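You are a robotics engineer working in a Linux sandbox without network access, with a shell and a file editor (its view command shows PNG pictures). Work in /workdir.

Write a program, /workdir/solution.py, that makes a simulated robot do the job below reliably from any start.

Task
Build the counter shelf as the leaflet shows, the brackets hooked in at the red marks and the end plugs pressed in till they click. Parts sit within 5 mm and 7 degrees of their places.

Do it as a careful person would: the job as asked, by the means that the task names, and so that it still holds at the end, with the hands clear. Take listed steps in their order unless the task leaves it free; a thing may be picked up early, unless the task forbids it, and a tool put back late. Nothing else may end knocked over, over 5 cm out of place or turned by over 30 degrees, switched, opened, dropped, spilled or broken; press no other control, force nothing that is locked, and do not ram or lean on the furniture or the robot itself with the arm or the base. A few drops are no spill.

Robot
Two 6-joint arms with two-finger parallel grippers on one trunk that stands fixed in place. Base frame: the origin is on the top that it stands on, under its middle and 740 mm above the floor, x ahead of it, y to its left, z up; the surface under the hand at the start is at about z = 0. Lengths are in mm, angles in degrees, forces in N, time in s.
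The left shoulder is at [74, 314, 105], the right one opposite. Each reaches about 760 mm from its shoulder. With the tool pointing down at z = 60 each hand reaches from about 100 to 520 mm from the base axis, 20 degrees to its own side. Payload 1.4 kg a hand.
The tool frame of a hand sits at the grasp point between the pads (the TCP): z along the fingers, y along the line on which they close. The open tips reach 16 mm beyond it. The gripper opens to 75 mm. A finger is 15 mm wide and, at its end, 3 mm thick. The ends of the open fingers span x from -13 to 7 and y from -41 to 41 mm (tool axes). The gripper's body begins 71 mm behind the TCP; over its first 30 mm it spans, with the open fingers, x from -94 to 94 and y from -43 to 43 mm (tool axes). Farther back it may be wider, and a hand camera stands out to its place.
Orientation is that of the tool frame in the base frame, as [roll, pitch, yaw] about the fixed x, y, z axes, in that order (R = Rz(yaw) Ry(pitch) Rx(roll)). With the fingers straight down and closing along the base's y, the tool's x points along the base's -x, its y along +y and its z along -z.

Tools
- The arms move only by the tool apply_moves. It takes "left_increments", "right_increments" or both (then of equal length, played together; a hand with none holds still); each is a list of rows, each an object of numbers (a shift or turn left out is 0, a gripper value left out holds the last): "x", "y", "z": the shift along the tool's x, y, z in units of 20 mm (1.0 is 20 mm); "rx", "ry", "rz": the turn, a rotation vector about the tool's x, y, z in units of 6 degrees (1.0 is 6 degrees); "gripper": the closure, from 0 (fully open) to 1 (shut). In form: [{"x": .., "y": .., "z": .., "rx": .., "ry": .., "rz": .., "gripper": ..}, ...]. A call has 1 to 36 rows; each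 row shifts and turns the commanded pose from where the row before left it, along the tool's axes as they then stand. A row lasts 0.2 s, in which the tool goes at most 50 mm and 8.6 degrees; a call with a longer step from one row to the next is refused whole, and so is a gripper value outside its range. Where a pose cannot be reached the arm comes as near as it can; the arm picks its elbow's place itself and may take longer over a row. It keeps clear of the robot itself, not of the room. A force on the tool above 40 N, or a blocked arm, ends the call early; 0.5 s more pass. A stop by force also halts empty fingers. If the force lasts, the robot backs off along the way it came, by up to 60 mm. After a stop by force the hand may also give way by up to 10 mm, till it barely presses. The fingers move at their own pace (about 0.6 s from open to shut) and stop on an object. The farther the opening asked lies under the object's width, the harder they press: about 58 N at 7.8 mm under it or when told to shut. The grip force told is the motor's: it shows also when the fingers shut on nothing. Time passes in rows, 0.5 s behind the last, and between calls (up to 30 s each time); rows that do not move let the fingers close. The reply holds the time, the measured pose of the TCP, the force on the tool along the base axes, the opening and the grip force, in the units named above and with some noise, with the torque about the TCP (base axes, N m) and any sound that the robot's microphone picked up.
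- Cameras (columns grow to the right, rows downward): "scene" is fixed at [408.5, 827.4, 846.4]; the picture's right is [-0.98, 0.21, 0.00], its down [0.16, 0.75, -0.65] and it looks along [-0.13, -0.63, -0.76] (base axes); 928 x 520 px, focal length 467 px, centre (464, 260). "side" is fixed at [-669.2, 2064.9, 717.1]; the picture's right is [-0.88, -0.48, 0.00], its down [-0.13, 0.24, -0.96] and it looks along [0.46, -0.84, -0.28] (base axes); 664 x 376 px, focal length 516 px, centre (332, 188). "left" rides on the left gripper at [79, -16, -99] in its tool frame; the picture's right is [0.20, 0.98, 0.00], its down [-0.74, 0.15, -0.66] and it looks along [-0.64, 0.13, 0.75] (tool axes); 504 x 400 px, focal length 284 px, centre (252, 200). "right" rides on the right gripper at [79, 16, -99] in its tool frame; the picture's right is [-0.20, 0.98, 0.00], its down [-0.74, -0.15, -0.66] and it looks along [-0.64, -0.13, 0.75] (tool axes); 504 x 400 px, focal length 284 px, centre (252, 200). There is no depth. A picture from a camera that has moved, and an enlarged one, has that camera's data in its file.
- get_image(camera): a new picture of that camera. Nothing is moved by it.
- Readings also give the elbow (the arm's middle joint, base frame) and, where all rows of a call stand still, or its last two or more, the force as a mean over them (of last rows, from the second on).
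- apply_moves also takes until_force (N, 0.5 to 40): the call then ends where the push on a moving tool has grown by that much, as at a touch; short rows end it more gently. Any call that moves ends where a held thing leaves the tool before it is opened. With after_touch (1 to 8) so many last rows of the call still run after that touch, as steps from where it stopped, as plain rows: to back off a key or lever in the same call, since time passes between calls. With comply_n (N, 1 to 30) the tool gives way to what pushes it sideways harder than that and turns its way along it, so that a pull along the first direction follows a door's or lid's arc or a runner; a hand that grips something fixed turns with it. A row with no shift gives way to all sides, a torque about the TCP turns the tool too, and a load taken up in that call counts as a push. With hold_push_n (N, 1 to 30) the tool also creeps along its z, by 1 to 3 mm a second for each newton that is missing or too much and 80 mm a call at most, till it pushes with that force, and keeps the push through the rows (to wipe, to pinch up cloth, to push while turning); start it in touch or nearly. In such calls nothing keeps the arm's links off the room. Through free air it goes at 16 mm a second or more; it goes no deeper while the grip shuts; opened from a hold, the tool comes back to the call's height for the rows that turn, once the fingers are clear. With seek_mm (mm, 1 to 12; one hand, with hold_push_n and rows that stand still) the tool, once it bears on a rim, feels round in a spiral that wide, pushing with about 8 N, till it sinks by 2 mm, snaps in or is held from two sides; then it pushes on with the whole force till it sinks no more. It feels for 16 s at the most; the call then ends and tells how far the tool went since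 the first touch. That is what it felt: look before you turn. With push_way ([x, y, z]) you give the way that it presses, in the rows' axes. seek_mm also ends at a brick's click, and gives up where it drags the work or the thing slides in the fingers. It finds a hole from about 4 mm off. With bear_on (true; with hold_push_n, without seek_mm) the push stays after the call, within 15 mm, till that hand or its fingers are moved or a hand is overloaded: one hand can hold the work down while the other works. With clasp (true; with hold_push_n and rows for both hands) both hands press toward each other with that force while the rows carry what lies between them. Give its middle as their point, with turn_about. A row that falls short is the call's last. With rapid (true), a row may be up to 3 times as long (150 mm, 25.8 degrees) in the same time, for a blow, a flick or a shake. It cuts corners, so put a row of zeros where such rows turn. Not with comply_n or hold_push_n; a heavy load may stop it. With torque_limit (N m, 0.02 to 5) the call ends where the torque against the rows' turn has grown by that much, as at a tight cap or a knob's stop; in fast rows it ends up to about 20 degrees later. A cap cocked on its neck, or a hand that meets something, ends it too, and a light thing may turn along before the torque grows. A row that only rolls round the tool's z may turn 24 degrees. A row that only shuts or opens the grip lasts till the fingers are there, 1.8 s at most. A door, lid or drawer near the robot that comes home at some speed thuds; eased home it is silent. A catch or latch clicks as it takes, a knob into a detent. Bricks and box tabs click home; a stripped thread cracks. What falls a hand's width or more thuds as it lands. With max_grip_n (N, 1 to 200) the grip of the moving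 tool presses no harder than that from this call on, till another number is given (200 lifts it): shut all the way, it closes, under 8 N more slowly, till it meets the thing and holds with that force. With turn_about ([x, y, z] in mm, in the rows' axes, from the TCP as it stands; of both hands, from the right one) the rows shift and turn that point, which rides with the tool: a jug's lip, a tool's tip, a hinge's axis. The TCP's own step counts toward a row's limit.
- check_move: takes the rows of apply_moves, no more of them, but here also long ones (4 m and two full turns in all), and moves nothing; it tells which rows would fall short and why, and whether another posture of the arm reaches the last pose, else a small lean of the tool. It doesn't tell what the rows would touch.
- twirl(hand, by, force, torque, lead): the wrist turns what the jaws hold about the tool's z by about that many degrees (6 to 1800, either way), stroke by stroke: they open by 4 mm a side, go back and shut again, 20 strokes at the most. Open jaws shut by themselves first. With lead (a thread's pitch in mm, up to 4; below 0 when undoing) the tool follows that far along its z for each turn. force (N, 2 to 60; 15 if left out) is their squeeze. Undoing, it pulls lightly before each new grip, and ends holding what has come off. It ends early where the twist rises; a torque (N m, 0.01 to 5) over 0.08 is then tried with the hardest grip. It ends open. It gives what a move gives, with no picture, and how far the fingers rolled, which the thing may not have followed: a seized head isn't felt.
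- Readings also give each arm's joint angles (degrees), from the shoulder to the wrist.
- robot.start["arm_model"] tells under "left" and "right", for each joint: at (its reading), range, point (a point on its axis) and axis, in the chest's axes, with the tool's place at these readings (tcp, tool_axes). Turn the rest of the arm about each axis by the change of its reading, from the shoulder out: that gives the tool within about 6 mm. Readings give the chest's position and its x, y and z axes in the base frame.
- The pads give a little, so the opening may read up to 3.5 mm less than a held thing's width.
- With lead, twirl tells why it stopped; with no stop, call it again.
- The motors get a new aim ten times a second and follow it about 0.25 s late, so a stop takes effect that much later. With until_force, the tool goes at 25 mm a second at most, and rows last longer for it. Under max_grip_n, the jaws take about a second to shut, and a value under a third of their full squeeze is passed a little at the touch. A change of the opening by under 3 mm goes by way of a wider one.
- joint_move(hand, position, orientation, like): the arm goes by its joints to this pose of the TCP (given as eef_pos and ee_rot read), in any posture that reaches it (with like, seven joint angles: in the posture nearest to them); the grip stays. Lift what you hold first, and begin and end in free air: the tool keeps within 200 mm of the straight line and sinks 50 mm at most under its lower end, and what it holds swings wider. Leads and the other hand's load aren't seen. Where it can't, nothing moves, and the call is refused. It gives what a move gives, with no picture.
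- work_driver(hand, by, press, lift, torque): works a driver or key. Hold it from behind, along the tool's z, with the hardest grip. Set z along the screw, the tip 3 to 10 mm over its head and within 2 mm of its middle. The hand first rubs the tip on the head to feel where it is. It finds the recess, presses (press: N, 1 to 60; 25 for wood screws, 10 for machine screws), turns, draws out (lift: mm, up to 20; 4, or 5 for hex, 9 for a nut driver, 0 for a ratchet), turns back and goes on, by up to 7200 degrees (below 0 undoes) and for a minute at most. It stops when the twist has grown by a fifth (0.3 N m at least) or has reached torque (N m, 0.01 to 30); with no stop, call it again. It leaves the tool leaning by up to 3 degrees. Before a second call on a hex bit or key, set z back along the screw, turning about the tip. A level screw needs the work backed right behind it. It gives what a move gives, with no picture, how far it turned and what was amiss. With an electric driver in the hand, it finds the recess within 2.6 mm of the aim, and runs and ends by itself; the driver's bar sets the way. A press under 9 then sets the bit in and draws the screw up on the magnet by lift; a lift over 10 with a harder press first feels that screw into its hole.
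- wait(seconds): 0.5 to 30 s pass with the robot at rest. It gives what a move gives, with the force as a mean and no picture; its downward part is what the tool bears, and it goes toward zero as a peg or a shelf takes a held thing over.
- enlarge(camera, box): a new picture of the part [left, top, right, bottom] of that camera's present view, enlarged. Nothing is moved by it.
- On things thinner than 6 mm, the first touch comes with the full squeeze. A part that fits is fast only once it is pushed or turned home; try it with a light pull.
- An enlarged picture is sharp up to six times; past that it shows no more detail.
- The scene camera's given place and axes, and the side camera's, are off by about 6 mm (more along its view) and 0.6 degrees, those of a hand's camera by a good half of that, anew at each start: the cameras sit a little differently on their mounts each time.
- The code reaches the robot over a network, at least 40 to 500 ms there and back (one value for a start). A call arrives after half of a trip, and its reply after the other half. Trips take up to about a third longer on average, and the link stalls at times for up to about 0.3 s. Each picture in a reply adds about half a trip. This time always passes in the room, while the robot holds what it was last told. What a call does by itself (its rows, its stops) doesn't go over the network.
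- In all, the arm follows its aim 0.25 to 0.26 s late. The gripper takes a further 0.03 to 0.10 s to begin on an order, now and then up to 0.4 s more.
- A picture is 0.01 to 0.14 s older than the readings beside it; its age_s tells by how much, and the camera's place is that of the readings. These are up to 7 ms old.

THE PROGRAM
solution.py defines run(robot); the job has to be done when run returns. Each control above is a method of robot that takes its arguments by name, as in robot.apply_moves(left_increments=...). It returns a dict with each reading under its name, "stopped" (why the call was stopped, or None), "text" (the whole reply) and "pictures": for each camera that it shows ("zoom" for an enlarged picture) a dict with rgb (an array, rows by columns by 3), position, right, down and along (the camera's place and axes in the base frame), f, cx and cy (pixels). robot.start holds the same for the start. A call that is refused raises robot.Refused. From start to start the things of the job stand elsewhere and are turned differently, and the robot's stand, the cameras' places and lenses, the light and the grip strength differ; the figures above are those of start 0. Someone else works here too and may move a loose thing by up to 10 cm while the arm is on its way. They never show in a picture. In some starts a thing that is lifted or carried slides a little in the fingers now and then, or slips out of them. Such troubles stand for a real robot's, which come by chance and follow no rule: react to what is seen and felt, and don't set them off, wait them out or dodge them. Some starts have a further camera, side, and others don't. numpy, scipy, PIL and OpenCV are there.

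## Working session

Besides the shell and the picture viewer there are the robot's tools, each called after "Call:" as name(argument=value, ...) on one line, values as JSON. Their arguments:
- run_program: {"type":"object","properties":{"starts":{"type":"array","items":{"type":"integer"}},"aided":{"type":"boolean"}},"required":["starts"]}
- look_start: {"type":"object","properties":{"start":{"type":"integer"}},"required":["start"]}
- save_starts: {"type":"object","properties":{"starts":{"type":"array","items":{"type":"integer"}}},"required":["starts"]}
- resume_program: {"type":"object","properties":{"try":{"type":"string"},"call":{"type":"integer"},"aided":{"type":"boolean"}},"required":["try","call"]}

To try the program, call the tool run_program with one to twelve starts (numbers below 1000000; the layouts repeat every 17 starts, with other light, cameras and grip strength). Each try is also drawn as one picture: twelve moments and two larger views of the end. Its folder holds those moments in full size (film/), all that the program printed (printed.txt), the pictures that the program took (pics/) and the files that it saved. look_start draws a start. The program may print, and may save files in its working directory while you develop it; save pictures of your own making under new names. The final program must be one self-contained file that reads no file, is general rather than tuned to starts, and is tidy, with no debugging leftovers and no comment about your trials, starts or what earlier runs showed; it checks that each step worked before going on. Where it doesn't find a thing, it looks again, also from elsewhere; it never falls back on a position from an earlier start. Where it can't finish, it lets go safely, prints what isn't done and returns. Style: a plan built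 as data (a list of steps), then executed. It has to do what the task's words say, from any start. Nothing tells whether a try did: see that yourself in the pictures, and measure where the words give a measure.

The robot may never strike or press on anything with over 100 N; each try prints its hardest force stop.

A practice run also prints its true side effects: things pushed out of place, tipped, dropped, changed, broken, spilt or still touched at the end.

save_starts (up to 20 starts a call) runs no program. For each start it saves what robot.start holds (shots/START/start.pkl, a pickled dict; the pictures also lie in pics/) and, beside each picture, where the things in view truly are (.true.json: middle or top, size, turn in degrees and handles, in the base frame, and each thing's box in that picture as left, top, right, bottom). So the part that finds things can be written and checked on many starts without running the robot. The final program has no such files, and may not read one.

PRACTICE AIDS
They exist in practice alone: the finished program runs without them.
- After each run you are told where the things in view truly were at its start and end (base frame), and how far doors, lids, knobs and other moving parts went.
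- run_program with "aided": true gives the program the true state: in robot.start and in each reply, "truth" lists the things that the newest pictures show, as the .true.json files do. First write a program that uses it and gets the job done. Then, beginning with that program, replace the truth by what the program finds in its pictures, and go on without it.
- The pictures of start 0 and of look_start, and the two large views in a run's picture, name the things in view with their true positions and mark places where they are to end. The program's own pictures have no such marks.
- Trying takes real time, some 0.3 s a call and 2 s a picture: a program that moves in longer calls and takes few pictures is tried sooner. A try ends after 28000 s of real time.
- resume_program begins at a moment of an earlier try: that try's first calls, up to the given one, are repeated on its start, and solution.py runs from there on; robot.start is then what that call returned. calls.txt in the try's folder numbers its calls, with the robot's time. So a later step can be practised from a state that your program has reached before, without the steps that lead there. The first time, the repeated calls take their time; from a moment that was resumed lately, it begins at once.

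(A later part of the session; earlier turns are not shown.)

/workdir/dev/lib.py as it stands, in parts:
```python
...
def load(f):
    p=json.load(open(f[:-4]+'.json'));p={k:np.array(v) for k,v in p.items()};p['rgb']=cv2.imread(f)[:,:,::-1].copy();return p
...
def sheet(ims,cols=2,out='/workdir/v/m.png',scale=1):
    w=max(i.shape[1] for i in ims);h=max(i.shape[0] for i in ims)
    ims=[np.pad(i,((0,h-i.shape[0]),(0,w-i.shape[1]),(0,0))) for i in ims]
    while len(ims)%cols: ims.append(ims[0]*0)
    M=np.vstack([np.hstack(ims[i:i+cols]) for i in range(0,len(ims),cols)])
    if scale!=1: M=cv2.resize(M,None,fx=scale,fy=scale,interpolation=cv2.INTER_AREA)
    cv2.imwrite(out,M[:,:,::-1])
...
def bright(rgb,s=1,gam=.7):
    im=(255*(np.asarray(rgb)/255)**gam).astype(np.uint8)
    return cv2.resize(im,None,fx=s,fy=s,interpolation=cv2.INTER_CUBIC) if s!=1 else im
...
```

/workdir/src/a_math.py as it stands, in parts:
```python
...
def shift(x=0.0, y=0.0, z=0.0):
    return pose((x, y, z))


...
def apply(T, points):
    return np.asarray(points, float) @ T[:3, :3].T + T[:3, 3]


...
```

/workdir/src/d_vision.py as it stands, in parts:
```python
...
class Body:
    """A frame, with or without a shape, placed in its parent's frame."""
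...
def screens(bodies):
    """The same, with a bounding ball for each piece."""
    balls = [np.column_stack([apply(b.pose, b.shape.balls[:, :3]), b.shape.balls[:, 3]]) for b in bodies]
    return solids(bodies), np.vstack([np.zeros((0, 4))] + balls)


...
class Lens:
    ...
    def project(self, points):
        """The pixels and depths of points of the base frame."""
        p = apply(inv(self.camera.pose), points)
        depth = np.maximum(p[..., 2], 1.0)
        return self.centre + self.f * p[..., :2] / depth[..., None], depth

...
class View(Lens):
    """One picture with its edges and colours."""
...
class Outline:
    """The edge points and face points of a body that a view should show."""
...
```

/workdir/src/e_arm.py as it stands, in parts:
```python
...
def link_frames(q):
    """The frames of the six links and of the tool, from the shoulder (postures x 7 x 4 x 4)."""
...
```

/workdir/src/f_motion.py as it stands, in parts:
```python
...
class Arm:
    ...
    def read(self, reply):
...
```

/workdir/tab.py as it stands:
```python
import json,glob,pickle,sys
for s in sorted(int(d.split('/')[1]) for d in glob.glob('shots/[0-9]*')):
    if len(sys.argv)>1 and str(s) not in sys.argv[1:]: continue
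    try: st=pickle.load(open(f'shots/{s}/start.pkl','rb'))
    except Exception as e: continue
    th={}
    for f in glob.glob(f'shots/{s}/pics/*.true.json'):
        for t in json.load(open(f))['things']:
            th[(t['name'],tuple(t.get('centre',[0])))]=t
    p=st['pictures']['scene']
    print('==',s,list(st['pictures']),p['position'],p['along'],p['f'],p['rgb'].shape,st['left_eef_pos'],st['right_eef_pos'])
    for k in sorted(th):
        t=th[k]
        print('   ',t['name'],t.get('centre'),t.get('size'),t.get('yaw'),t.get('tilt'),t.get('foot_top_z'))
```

```bash
cd /workdir && export OMP_NUM_THREADS=1 && python3 tab.py 0 1 2 3 5 8 12 13 14 15 16 2>&1 | cut -c1-330 && cat > dev/s1.py <<'E'
exec(open('/workdir/dev/lib.py').read())
V,T=pickle.load(open(f'/workdir/runs/024_start{sys.argv[1]}/survey.pkl','rb'))
print([(v['tag'],v['eye'],v['rgb'].shape,round(v['f'])) for v in V])
sheet([cv2.resize(bright(v['rgb']),(400,int(400*v['rgb'].shape[0]/v['rgb'].shape[1])),interpolation=cv2.INTER_AREA) for v in V],4)
E
python3 dev/s1.py 19
```

```text
== 0 ['scene', 'right', 'left', 'side'] [408.5 827.4 846.4] [-0.1328 -0.6321 -0.7634] 466.8 (520, 928, 3) [222.2, 504.3, 119.5] [399.2, -292.8, 126.6]
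    end plug [81.0, -97.0, 12.0] [26.0, 20.0, 24.0] 3.0 0 [0.0, 24.0]
    end plug [115.0, 515.0, 12.0] [26.0, 20.0, 24.0] -132.0 0 [0.0, 24.0]
    front rail [344.0, 556.0, 14.0] [240.0, 12.0, 28.0] -177.0 90 [8.0, 20.0]
    front rail [399.0, -197.0, 24.0] [240.0, 12.0, 28.0] 1.0 0 [10.0, 38.0]
    hook bracket [310.0, -148.0, 35.0] [14.0, 115.0, 54.0] -89.0 0 [8.0, 62.0]
    hook bracket [313.0, 483.0, 35.0] [14.0, 115.0, 54.0] -90.0 0 [8.0, 62.0]
    hook bracket [465.0, -147.0, 35.0] [14.0, 115.0, 54.0] -89.0 0 [8.0, 62.0]
    hook bracket [468.0, 483.0, 35.0] [14.0, 115.0, 54.0] -90.0 0 [8.0, 62.0]
    shelf board [376.0, -254.0, 56.0] [320.0, 96.0, 16.0] 1.0 90 [8.0, 104.0]
    shelf board [381.0, 589.0, 56.0] [320.0, 96.0, 16.0] -180.0 90 [8.0, 104.0]
    shelf parts tray [379.0, -173.0, 21.0] [220.0, 340.0, 41.0] -89.0 0 [0.0, 41.0]
    shelf parts tray [381.0, 508.0, 21.0] [220.0, 340.0, 41.0] -90.0 0 [0.0, 41.0]
    shelf plinth [273.0, 176.0, 35.0] [340.0, 170.0, 69.0] -91.0 0 [0.0, 69.0]
    slotted upright [378.0, -95.0, 28.0] [26.0, 20.0, 280.0] -89.0 90 [18.0, 38.0]
    slotted upright [381.0, 430.0, 28.0] [26.0, 20.0, 280.0] -90.0 90 [18.0, 38.0]
    teal t-shirt [161.0, -569.0, 44.0] None None None None
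== 1 ['scene', 'right', 'left', 'side'] [-50.8 662.4 912.6] [ 0.3751 -0.4871 -0.7887] 602.8 (520, 928, 3) [398.9, 293.0, 118.9] [399.1, -292.3, 122.8]
    counter shelf leaflet [510.0, 72.0, 133.0] [420.0, 193.0, 265.0] -89.0 0 [0.0, 265.0]
    end plug [376.0, -422.0, 12.0] [26.0, 20.0, 24.0] 41.0 0 [0.0, 24.0]
    end plug [384.0, 586.0, 12.0] [26.0, 20.0, 24.0] -165.0 0 [0.0, 24.0]
    front rail [401.0, -293.0, 24.0] [240.0, 12.0, 28.0] 0.0 0 [10.0, 38.0]
    front rail [401.0, 433.0, 24.0] [240.0, 12.0, 28.0] 0.0 0 [10.0, 38.0]
    hook bracket [313.0, -243.0, 35.0] [14.0, 115.0, 54.0] -90.0 0 [8.0, 62.0]
    hook bracket [313.0, 383.0, 35.0] [14.0, 115.0, 54.0] -90.0 0 [8.0, 62.0]
    hook bracket [468.0, -243.0, 35.0] [14.0, 115.0, 54.0] -90.0 0 [8.0, 62.0]
    hook bracket [576.0, 446.0, 7.0] [14.0, 115.0, 54.0] -23.0 90 [0.0, 14.0]
    shelf board [381.0, -350.0, 56.0] [320.0, 96.0, 16.0] 0.0 90 [8.0, 104.0]
    shelf board [381.0, 490.0, 56.0] [320.0, 96.0, 16.0] 180.0 90 [8.0, 104.0]
    shelf parts tray [381.0, -268.0, 21.0] [220.0, 340.0, 41.0] -90.0 0 [0.0, 41.0]
    shelf parts tray [381.0, 408.0, 21.0] [220.0, 340.0, 41.0] -90.0 0 [0.0, 41.0]
    shelf plinth [221.0, 68.0, 35.0] [340.0, 170.0, 69.0] 95.0 0 [0.0, 69.0]
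    slotted upright [381.0, -190.0, 28.0] [26.0, 20.0, 280.0] -90.0 90 [18.0, 38.0]
    slotted upright [381.0, 330.0, 28.0] [26.0, 20.0, 280.0] -90.0 90 [18.0, 38.0]
== 2 ['scene', 'right', 'left', 'side'] [-121.1  718.4  884.7] [ 0.3971 -0.5226 -0.7545] 587.4 (520, 928, 3) [399.7, 292.1, 118.0] [399.6, -292.6, 124.3]
    counter shelf leaflet [511.0, 70.0, 133.0] [420.0, 193.0, 265.0] -90.0 0 [0.0, 265.0]
    end plug [104.0, -189.0, 12.0] [26.0, 20.0, 24.0] -43.0 0 [0.0, 24.0]
    end plug [297.0, 581.0, 12.0] [26.0, 20.0, 24.0] 74.0 0 [0.0, 24.0]
    front rail [401.0, -293.0, 24.0] [240.0, 12.0, 28.0] 0.0 0 [10.0, 38.0]
    front rail [401.0, 433.0, 24.0] [240.0, 12.0, 28.0] 0.0 0 [10.0, 38.0]
    hook bracket [303.0, -238.0, 33.0] [14.0, 115.0, 54.0] 74.0 4 [3.0, 64.0]
    hook bracket [313.0, 383.0, 35.0] [14.0, 115.0, 54.0] -90.0 0 [8.0, 62.0]
    hook bracket [468.0, 383.0, 35.0] [14.0, 115.0, 54.0] -90.0 0 [8.0, 62.0]
    hook bracket [484.0, -243.0, 21.0] [14.0, 115.0, 54.0] 90.0 20 [-24.0, 66.0]
    shelf board [381.0, -350.0, 56.0] [320.0, 96.0, 16.0] 0.0 90 [8.0, 104.0]
    shelf board [381.0, 490.0, 56.0] [320.0, 96.0, 16.0] -180.0 90 [8.0, 104.0]
    shelf parts tray [381.0, -268.0, 21.0] [220.0, 340.0, 41.0] -90.0 0 [0.0, 41.0]
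    shelf parts tray [381.0, 408.0, 21.0] [220.0, 340.0, 41.0] -90.0 0 [0.0, 41.0]
    shelf plinth [241.0, 71.0, 35.0] [340.0, 170.0, 69.0] -70.0 0 [0.0, 69.0]
    slotted upright [381.0, -190.0, 28.0] [26.0, 20.0, 280.0] -90.0 90 [18.0, 38.0]
    slotted upright [381.0, 330.0, 28.0] [26.0, 20.0, 280.0] -90.0 90 [18.0, 38.0]
== 3 ['scene', 'right', 'left', 'side'] [-227.7 -608.2  768.8] [ 0.5467  0.4793 -0.6866] 686.5 (520, 928, 3) [399.6, 291.4, 114.8] [400.6, -292.8, 122.2]
    counter shelf leaflet [511.0, 20.0, 133.0] [420.0, 193.0, 265.0] -90.0 0 [0.0, 265.0]
    end plug [246.0, 387.0, 20.0] [26.0, 20.0, 24.0] -90.0 0 [8.0, 32.0]
    end plug [276.0, -335.0, 20.0] [26.0, 20.0, 24.0] -22.0 0 [8.0, 32.0]
    front rail [354.0, -467.0, 6.0] [240.0, 12.0, 28.0] 171.0 90 [0.0, 12.0]
    front rail [401.0, 383.0, 24.0] [240.0, 12.0, 28.0] 0.0 0 [10.0, 38.0]
    hook bracket [313.0, 333.0, 35.0] [14.0, 115.0, 54.0] -90.0 0 [8.0, 62.0]
    hook bracket [316.0, -296.0, 35.0] [14.0, 115.0, 54.0] -92.0 0 [8.0, 62.0]
    hook bracket [449.0, -288.0, 32.0] [14.0, 115.0, 54.0] 82.0 5 [-1.0, 64.0]
    hook bracket [468.0, 333.0, 35.0] [14.0, 115.0, 54.0] -90.0 0 [8.0, 62.0]
    shelf board [380.0, -405.0, 56.0] [320.0, 96.0, 16.0] -2.0 90 [8.0, 104.0]
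    shelf board [381.0, 440.0, 56.0] [320.0, 96.0, 16.0] -180.0 90 [8.0, 104.0]
    shelf parts tray [381.0, 358.0, 21.0] [220.0, 340.0, 41.0] -90.0 0 [0.0, 41.0]
    shelf parts tray [383.0, -323.0, 21.0] [220.0, 340.0, 41.0] -92.0 0 [0.0, 41.0]
    shelf plinth [303.0, 22.0, 35.0] [340.0, 170.0, 69.0] -93.0 0 [0.0, 69.0]
    slotted upright [381.0, 280.0, 28.0] [26.0, 20.0, 280.0] -90.0 90 [18.0, 38.0]
    slotted upright [386.0, -245.0, 28.0] [26.0, 20.0, 280.0] -92.0 90 [18.0, 38.0]
== 5 ['scene', 'right', 'left', 'side'] [ -114.4 -1101.6  1387.6] [ 0.2606  0.639  -0.7238] 714.3 (520, 928, 3) [398.8, 293.0, 116.0] [399.8, -292.7, 122.9]
    counter shelf leaflet [511.0, 70.0, 133.0] [420.0, 193.0, 265.0] -90.0 0 [0.0, 265.0]
    end plug [250.0, 447.0, 20.0] [26.0, 20.0, 24.0] -92.0 0 [8.0, 32.0]
    end plug [353.0, -413.0, 12.0] [26.0, 20.0, 24.0] 166.0 0 [0.0, 24.0]
    front rail [401.0, -293.0, 24.0] [240.0, 12.0, 28.0] 0.0 0 [10.0, 38.0]
    front rail [405.0, 438.0, 24.0] [240.0, 12.0, 28.0] -2.0 0 [10.0, 38.0]
    hook bracket [313.0, -243.0, 35.0] [14.0, 115.0, 54.0] -90.0 0 [8.0, 62.0]
    hook bracket [315.0, 391.0, 35.0] [14.0, 115.0, 54.0] -92.0 0 [8.0, 62.0]
    hook bracket [581.0, 406.0, 13.0] [14.0, 115.0, 54.0] -177.0 20 [-32.0, 58.0]
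    hook bracket [586.0, -236.0, 7.0] [14.0, 115.0, 54.0] 7.0 90 [0.0, 14.0]
    shelf board [381.0, -350.0, 56.0] [320.0, 96.0, 16.0] 0.0 90 [8.0, 104.0]
    shelf board [387.0, 495.0, 56.0] [320.0, 96.0, 16.0] 178.0 90 [8.0, 104.0]
    shelf parts tray [381.0, -268.0, 21.0] [220.0, 340.0, 41.0] -90.0 0 [0.0, 41.0]
    shelf parts tray [384.0, 414.0, 21.0] [220.0, 340.0, 41.0] -92.0 0 [0.0, 41.0]
    shelf plinth [250.0, 97.0, 35.0] [340.0, 170.0, 69.0] 79.0 0 [0.0, 69.0]
    slotted upright [381.0, -190.0, 28.0] [26.0, 20.0, 280.0] -90.0 90 [18.0, 38.0]
    slotted upright [382.0, 336.0, 28.0] [26.0, 20.0, 280.0] -92.0 90 [18.0, 38.0]
== 8 ['scene', 'right', 'left', 'side'] [-160.4 -814.6 1058.8] [ 0.3861  0.5942 -0.7056] 714.3 (520, 928, 3) [291.9, 432.4, 114.6] [399.9, -293.8, 122.2]
    counter shelf leaflet [511.0, 70.0, 133.0] [420.0, 193.0, 265.0] -90.0 0 [0.0, 265.0]
    end plug [203.0, 539.0, 12.0] [26.0, 20.0, 24.0] -135.0 0 [0.0, 24.0]
    end plug [264.0, -387.0, 14.0] [26.0, 20.0, 24.0] 66.0 23 [-2.0, 30.0]
    front rail [387.0, -308.0, 24.0] [240.0, 12.0, 28.0] -9.0 0 [10.0, 38.0]
    front rail [441.0, 586.0, 6.0] [240.0, 12.0, 28.0] 18.0 90 [0.0, 12.0]
    hook bracket [309.0, -244.0, 35.0] [14.0, 115.0, 54.0] -99.0 0 [8.0, 62.0]
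    hook bracket [346.0, 461.0, 21.0] [14.0, 115.0, 54.0] 89.0 20 [-24.0, 66.0]
    hook bracket [462.0, -269.0, 35.0] [14.0, 115.0, 54.0] -99.0 0 [8.0, 62.0]
    hook bracket [468.0, 383.0, 35.0] [14.0, 115.0, 54.0] -90.0 0 [8.0, 62.0]
    shelf board [358.0, -360.0, 56.0] [320.0, 96.0, 16.0] -9.0 90 [8.0, 104.0]
    shelf board [381.0, 490.0, 56.0] [320.0, 96.0, 16.0] -180.0 90 [8.0, 104.0]
    shelf parts tray [372.0, -280.0, 21.0] [220.0, 340.0, 41.0] -99.0 0 [0.0, 41.0]
    shelf parts tray [381.0, 408.0, 21.0] [220.0, 340.0, 41.0] -90.0 0 [0.0, 41.0]
    shelf plinth [280.0, 79.0, 35.0] [340.0, 170.0, 69.0] -85.0 0 [0.0, 69.0]
    slotted upright [381.0, 330.0, 28.0] [26.0, 20.0, 280.0] -90.0 90 [18.0, 38.0]
    slotted upright [385.0, -203.0, 28.0] [26.0, 20.0, 280.0] -99.0 90 [18.0, 38.0]
== 12 ['scene', 'right', 'left', 'side'] [ 407.4 1002.1 1140.5] [-0.0919 -0.6389 -0.7638] 683.4 (520, 928, 3) [264.0, 467.4, 117.1] [400.8, -293.0, 124.7]
    end plug [122.0, -237.0, 12.0] [26.0, 20.0, 24.0] -5.0 0 [0.0, 24.0]
    end plug [249.0, 469.0, 20.0] [26.0, 20.0, 24.0] -178.0 0 [8.0, 32.0]
    front rail [401.0, -243.0, 24.0] [240.0, 12.0, 28.0] 0.0 0 [10.0, 38.0]
    front rail [409.0, 489.0, 24.0] [240.0, 12.0, 28.0] 1.0 0 [10.0, 38.0]
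    hook bracket [313.0, -193.0, 35.0] [14.0, 115.0, 54.0] -90.0 0 [8.0, 62.0]
    hook bracket [333.0, 331.0, 13.0] [14.0, 115.0, 54.0] -94.0 20 [-32.0, 58.0]
    hook bracket [468.0, -193.0, 35.0] [14.0, 115.0, 54.0] -90.0 0 [8.0, 62.0]
    hook bracket [477.0, 440.0, 35.0] [14.0, 115.0, 54.0] -89.0 0 [8.0, 62.0]
    shelf board [381.0, -300.0, 56.0] [320.0, 96.0, 16.0] 0.0 90 [8.0, 104.0]
    shelf board [388.0, 545.0, 56.0] [320.0, 96.0, 16.0] -179.0 90 [8.0, 104.0]
    shelf parts tray [381.0, -218.0, 21.0] [220.0, 340.0, 41.0] -90.0 0 [0.0, 41.0]
    shelf parts tray [389.0, 463.0, 21.0] [220.0, 340.0, 41.0] -89.0 0 [0.0, 41.0]
    shelf plinth [276.0, 101.0, 35.0] [340.0, 170.0, 69.0] -92.0 0 [0.0, 69.0]
    slotted upright [381.0, -140.0, 28.0] [26.0, 20.0, 280.0] -90.0 90 [18.0, 38.0]
    slotted upright [391.0, 385.0, 28.0] [26.0, 20.0, 280.0] -89.0 90 [18.0, 38.0]
    teal t-shirt [161.0, -619.0, 44.0] None None None None
== 13 ['scene', 'right', 'left', 'side'] [-248.7 -659.3  772.6] [ 0.5244  0.4884 -0.6974] 669.9 (520, 928, 3) [400.3, 292.2, 124.2] [399.4, -291.5, 125.2]
    counter shelf leaflet [511.0, -30.0, 133.0] [420.0, 193.0, 265.0] -90.0 0 [0.0, 265.0]
    end plug [144.0, 246.0, 12.0] [26.0, 20.0, 24.0] -40.0 0 [0.0, 24.0]
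    end plug [204.0, -517.0, 12.0] [26.0, 20.0, 24.0] -24.0 0 [0.0, 24.0]
    front rail [229.0, -377.0, 23.0] [240.0, 12.0, 28.0] -177.0 0 [8.0, 38.0]
    front rail [405.0, 335.0, 24.0] [240.0, 12.0, 28.0] 1.0 0 [10.0, 38.0]
    hook bracket [313.0, -343.0, 35.0] [14.0, 115.0, 54.0] -90.0 0 [8.0, 62.0]
    hook bracket [318.0, 283.0, 35.0] [14.0, 115.0, 54.0] -89.0 0 [8.0, 62.0]
    hook bracket [468.0, -343.0, 35.0] [14.0, 115.0, 54.0] -90.0 0 [8.0, 62.0]
    hook bracket [473.0, 287.0, 35.0] [14.0, 115.0, 54.0] -89.0 0 [8.0, 62.0]
    shelf board [381.0, -450.0, 56.0] [320.0, 96.0, 16.0] 0.0 90 [8.0, 104.0]
    shelf board [383.0, 391.0, 56.0] [320.0, 96.0, 16.0] -179.0 90 [8.0, 104.0]
    shelf parts tray [381.0, -368.0, 21.0] [220.0, 340.0, 41.0] -90.0 0 [0.0, 41.0]
    shelf parts tray [385.0, 310.0, 21.0] [220.0, 340.0, 41.0] -89.0 0 [0.0, 41.0]
    shelf plinth [232.0, -39.0, 35.0] [340.0, 170.0, 69.0] 112.0 0 [0.0, 69.0]
    slotted upright [381.0, -290.0, 28.0] [26.0, 20.0, 280.0] -90.0 90 [18.0, 38.0]
    slotted upright [387.0, 232.0, 28.0] [26.0, 20.0, 280.0] -89.0 90 [18.0, 38.0]
== 14 ['scene', 'right', 'left', 'side'] [-25.8 487.9 986.9] [ 0.3111 -0.376  -0.8728] 543.6 (520, 928, 3) [398.6, 291.5, 116.2] [399.6, -292.1, 122.2]
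    counter shelf leaflet [511.0, 20.0, 133.0] [420.0, 193.0, 265.0] -90.0 0 [0.0, 265.0]
    end plug [170.0, 444.0, 12.0] [26.0, 20.0, 24.0] -86.0 0 [0.0, 24.0]
    front rail [401.0, -343.0, 24.0] [240.0, 12.0, 28.0] 0.0 0 [10.0, 38.0]
    front rail [403.0, 396.0, 24.0] [240.0, 12.0, 28.0] 0.0 0 [10.0, 38.0]
    hook bracket [313.0, -293.0, 35.0] [14.0, 115.0, 54.0] -90.0 0 [8.0, 62.0]
    hook bracket [315.0, 346.0, 35.0] [14.0, 115.0, 54.0] -90.0 0 [8.0, 62.0]
    hook bracket [468.0, -279.0, 36.0] [14.0, 115.0, 54.0] 84.0 1 [8.0, 64.0]
    hook bracket [470.0, 346.0, 35.0] [14.0, 115.0, 54.0] -90.0 0 [8.0, 62.0]
    shelf board [381.0, -400.0, 56.0] [320.0, 96.0, 16.0] 0.0 90 [8.0, 104.0]
    shelf board [382.0, 453.0, 56.0] [320.0, 96.0, 16.0] -180.0 90 [8.0, 104.0]
    shelf parts tray [381.0, -318.0, 21.0] [220.0, 340.0, 41.0] -90.0 0 [0.0, 41.0]
    shelf parts tray [383.0, 371.0, 21.0] [220.0, 340.0, 41.0] -90.0 0 [0.0, 41.0]
    shelf plinth [220.0, 30.0, 35.0] [340.0, 170.0, 69.0] -74.0 0 [0.0, 69.0]
    slotted upright [381.0, -240.0, 28.0] [26.0, 20.0, 280.0] -90.0 90 [18.0, 38.0]
    slotted upright [383.0, 293.0, 28.0] [26.0, 20.0, 280.0] -90.0 90 [18.0, 38.0]
== 15 ['scene', 'right', 'left', 'side'] [-349.9  571.3  818.4] [ 0.5572 -0.4971 -0.6652] 587.5 (520, 928, 3) [400.0, 293.0, 116.3] [164.2, -545.0, 120.7]
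    end plug [163.0, -499.0, 12.0] [26.0, 20.0, 24.0] 140.0 0 [0.0, 24.0]
    end plug [224.0, 343.0, 20.0] [26.0, 20.0, 24.0] -37.0 0 [8.0, 32.0]
    front rail [342.0, 485.0, 6.0] [240.0, 12.0, 28.0] 153.0 90 [0.0, 12.0]
    front rail [350.0, -397.0, 24.0] [240.0, 12.0, 28.0] 0.0 0 [10.0, 38.0]
    hook bracket [262.0, -346.0, 35.0] [14.0, 115.0, 54.0] -91.0 0 [8.0, 62.0]
    hook bracket [263.0, 283.0, 35.0] [14.0, 115.0, 54.0] -90.0 0 [8.0, 62.0]
    hook bracket [417.0, -348.0, 35.0] [14.0, 115.0, 54.0] -90.0 0 [8.0, 62.0]
    hook bracket [418.0, 283.0, 35.0] [14.0, 115.0, 54.0] -90.0 0 [8.0, 62.0]
    shelf board [328.0, -453.0, 56.0] [320.0, 96.0, 16.0] 0.0 90 [8.0, 104.0]
    shelf board [331.0, 390.0, 56.0] [320.0, 96.0, 16.0] -180.0 90 [8.0, 104.0]
    shelf parts tray [330.0, -372.0, 21.0] [220.0, 340.0, 41.0] -90.0 0 [0.0, 41.0]
    shelf parts tray [331.0, 308.0, 21.0] [220.0, 340.0, 41.0] -90.0 0 [0.0, 41.0]
    shelf plinth [190.0, -20.0, 35.0] [340.0, 170.0, 69.0] 75.0 0 [0.0, 69.0]
    slotted upright [331.0, -292.0, 28.0] [26.0, 20.0, 280.0] -90.0 90 [18.0, 38.0]
    slotted upright [331.0, 230.0, 28.0] [26.0, 20.0, 280.0] -90.0 90 [18.0, 38.0]
    teal t-shirt [111.0, -769.0, 44.0] None None None None
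== 16 ['scene', 'right', 'left', 'side'] [-244.8 -617.1 1248.5] [ 0.399   0.3505 -0.8473] 714.3 (520, 928, 3) [399.8, 292.3, 125.2] [398.5, -292.6, 124.6]
    counter shelf leaflet [511.0, -30.0, 133.0] [420.0, 193.0, 265.0] -90.0 0 [0.0, 265.0]
    end plug [172.0, -402.0, 12.0] [26.0, 20.0, 24.0] -169.0 0 [0.0, 24.0]
    end plug [174.0, 346.0, 12.0] [26.0, 20.0, 24.0] 166.0 0 [0.0, 24.0]
    front rail [358.0, 333.0, 24.0] [240.0, 12.0, 28.0] 8.0 0 [10.0, 38.0]
    front rail [401.0, -393.0, 24.0] [240.0, 12.0, 28.0] 0.0 0 [10.0, 38.0]
    hook bracket [313.0, -343.0, 35.0] [14.0, 115.0, 54.0] -90.0 0 [8.0, 62.0]
    hook bracket [313.0, 283.0, 35.0] [14.0, 115.0, 54.0] -90.0 0 [8.0, 62.0]
    hook bracket [468.0, -343.0, 35.0] [14.0, 115.0, 54.0] -90.0 0 [8.0, 62.0]
    hook bracket [468.0, 283.0, 35.0] [14.0, 115.0, 54.0] -90.0 0 [8.0, 62.0]
    shelf board [381.0, -450.0, 56.0] [320.0, 96.0, 16.0] 0.0 90 [8.0, 104.0]
    shelf board [381.0, 389.0, 56.0] [320.0, 96.0, 16.0] -180.0 90 [8.0, 104.0]
    shelf parts tray [381.0, -368.0, 21.0] [220.0, 340.0, 41.0] -90.0 0 [0.0, 41.0]
    shelf parts tray [381.0, 308.0, 21.0] [220.0, 340.0, 41.0] -90.0 0 [0.0, 41.0]
    shelf plinth [225.0, -22.0, 35.0] [340.0, 170.0, 69.0] -74.0 0 [0.0, 69.0]
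    slotted upright [381.0, -290.0, 28.0] [26.0, 20.0, 280.0] -90.0 90 [18.0, 38.0]
    slotted upright [381.0, 230.0, 28.0] [26.0, 20.0, 280.0] -90.0 90 [18.0, 38.0]
[('first', 'left', (400, 504, 3), 284), ('first', 'right', (400, 504, 3), 284), ('first', 'scene', (520, 928, 3), 714), ('over', 'left', (400, 504, 3), 284), ('over', 'left', (400, 504, 3), 284), ('over', 'right', (400, 504, 3), 284), ('over', 'right', (400, 504, 3), 284), ('zoom', 'scene', (520, 928, 3), 1658), ('zoom', 'scene', (520, 928, 3), 1749), ('part', 'left', (400, 504, 3), 284), ('part', 'left', (400, 504, 3), 284), ('part', 'left', (400, 504, 3), 284), ('zoom', 'scene', (520, 928, 3), 2072), ('zoom', 'scene', (520, 928, 3), 2152), ('part', 'right', (400, 504, 3), 284), ('part', 'right', (400, 504, 3), 284), ('part', 'right', (400, 504, 3), 284)]
```

View /workdir/v/m.png

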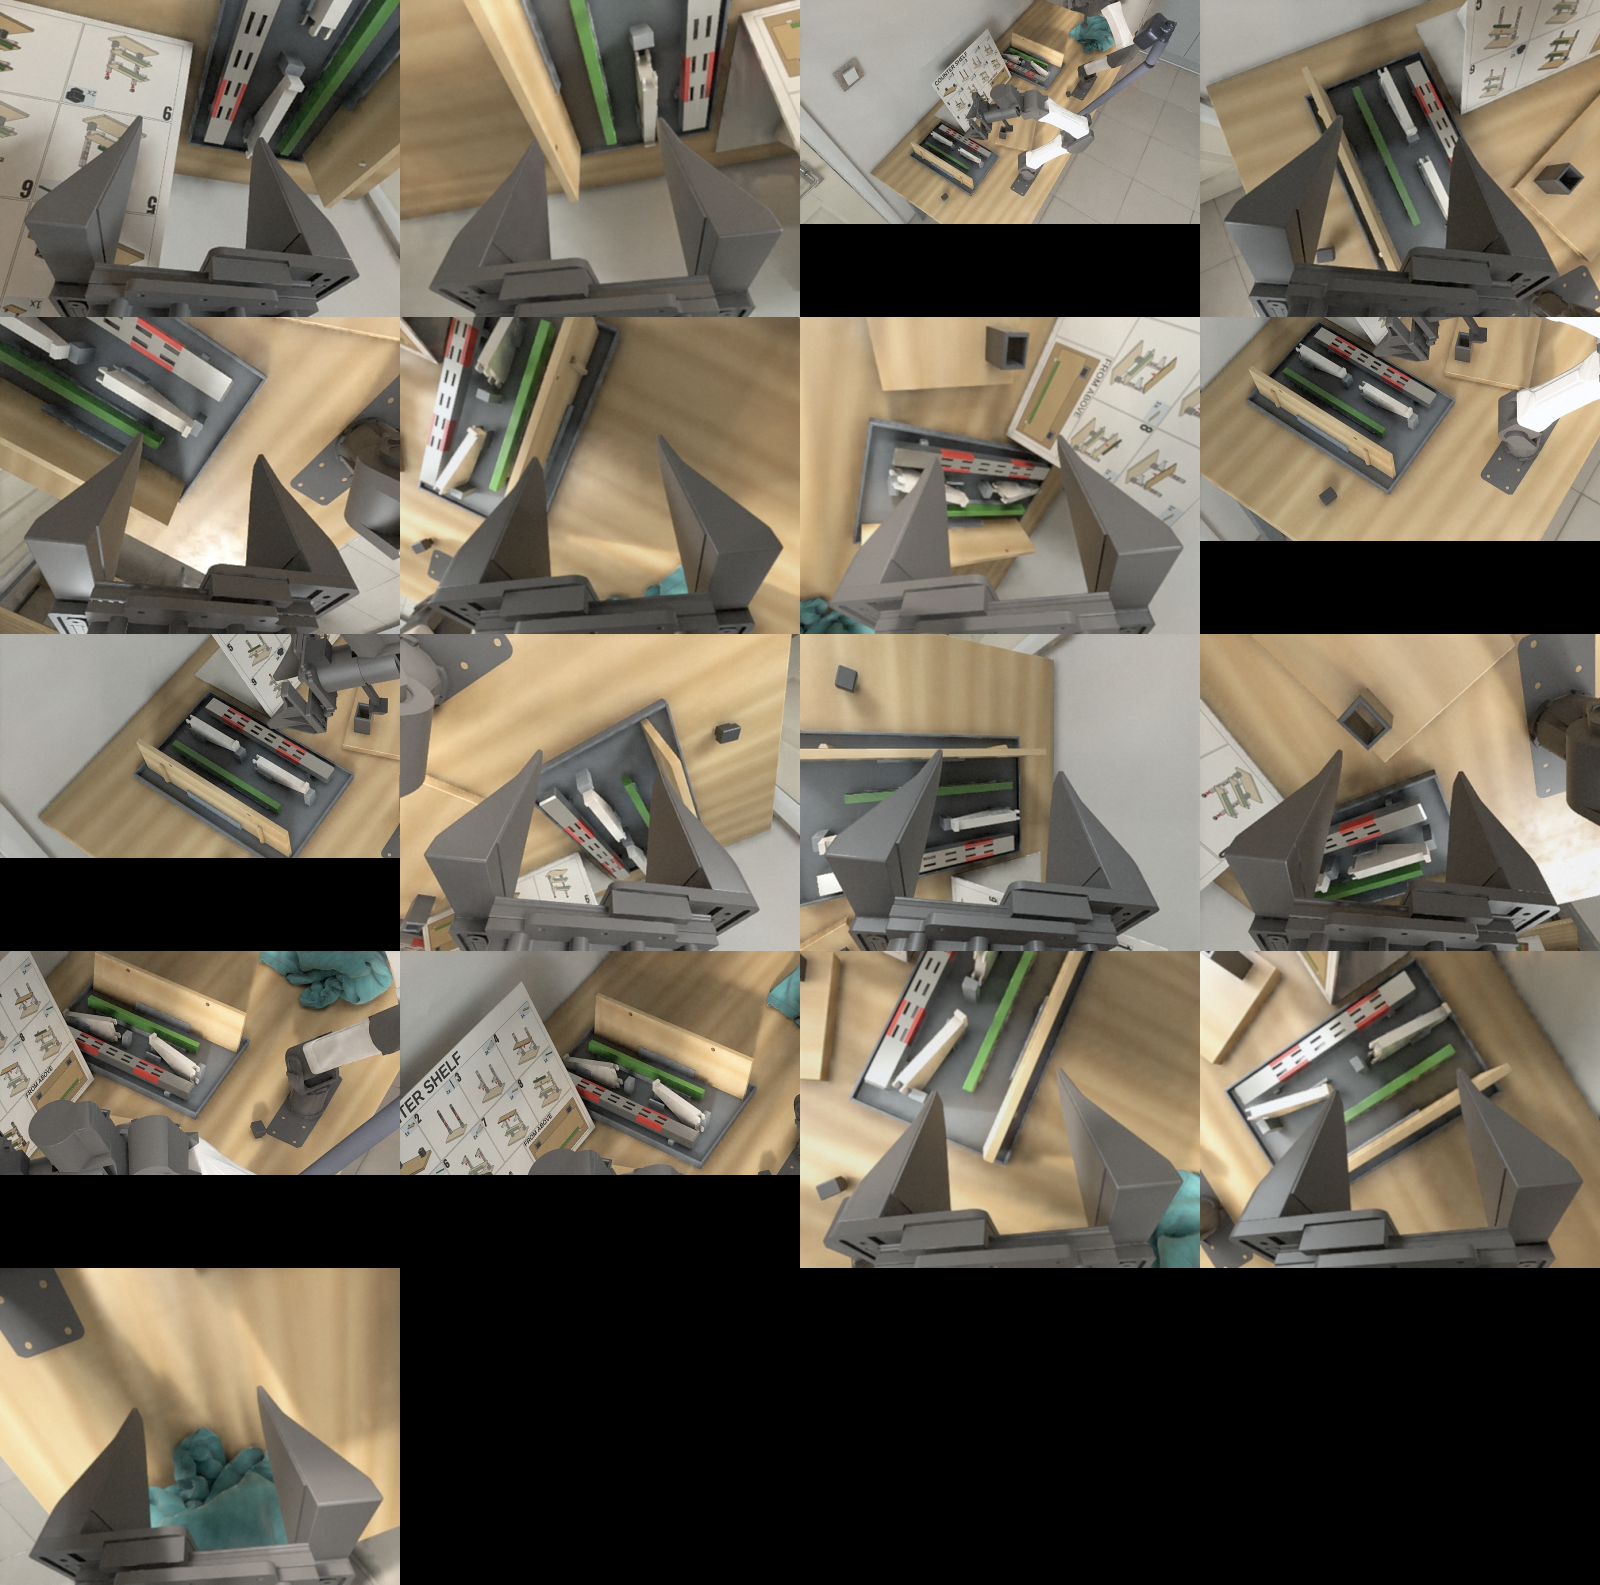

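```bash
cd /workdir && export OMP_NUM_THREADS=1
cat > dev/s2.py <<'E'
exec(open('/workdir/dev/lib.py').read())
st=collections.defaultdict(list)
for n in (7,18,19,20,26,30,31):
    V,T=pickle.load(open(f'/workdir/runs/024_start{n}/survey.pkl','rb'))
    things=[Body(k,SHAPES[k],p) for k,p in T]
    for v in V:
        if v['tag'] not in('zoom','part'): continue
        view=View(dict(rgb=v['rgb'],f=v['f'],cx=v['c'][0],cy=v['c'][1]),Body('c',None,v['C']))
        rob=[]
        for (q,gap,B),side in zip(v['q'],(1,-1)):
            F=B@link_frames(q)[0]
            rob+=[Body('f',FINGERS[s],F[6]@shift(y=s*gap/2)) for s in(-1,1)]+[Body('p',PALM,F[6])]
        lum=view.rgb.mean(2);ref=np.median(lum[view.colour[WOOD]>.8]) if (view.colour[WOOD]>.8).sum()>100 else 150
        bl=screens(things+rob)
        for b in things:
            o=Outline(view,b,bl)
            if len(o.skin)>15:
                px=view.project(apply(b.pose,o.skin))[0].round().astype(int)
                st[b.name.split()[-1]]+=[(l/ref,*c) for l,c in zip(lum[px[:,1],px[:,0]],view.colour[:,px[:,1],px[:,0]].T)]
for k,v in st.items():
    v=np.array(v);print(k,len(v),np.percentile(v[:,0],[5,15,50,85,95]),v[:,1:].mean(0))
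E
python3 dev/s2.py
```

```text
plinth 3958 [0.24 0.38 0.71 1.54 2.18] [0.75 0.49 0.   0.  ]
upright 5215 [0.22 0.34 0.8  1.66 2.44] [0.83 0.18 0.14 0.  ]
bracket 9813 [0.32 0.56 1.23 1.94 2.51] [0.98 0.14 0.   0.  ]
board 4680 [0.37 0.54 0.97 1.35 1.64] [0.23 0.9  0.   0.  ]
rail 4649 [0.15 0.26 0.49 0.96 1.35] [0.1  0.04 0.   0.88]
plug 3251 [0.17 0.25 0.45 0.95 1.26] [0.9  0.25 0.   0.  ]
tray 5878 [0.08 0.17 0.51 0.97 1.48] [0.97 0.1  0.   0.01]
leaflet 2067 [0.29 0.55 1.1  1.71 1.97] [0.89 0.34 0.   0.  ]
```

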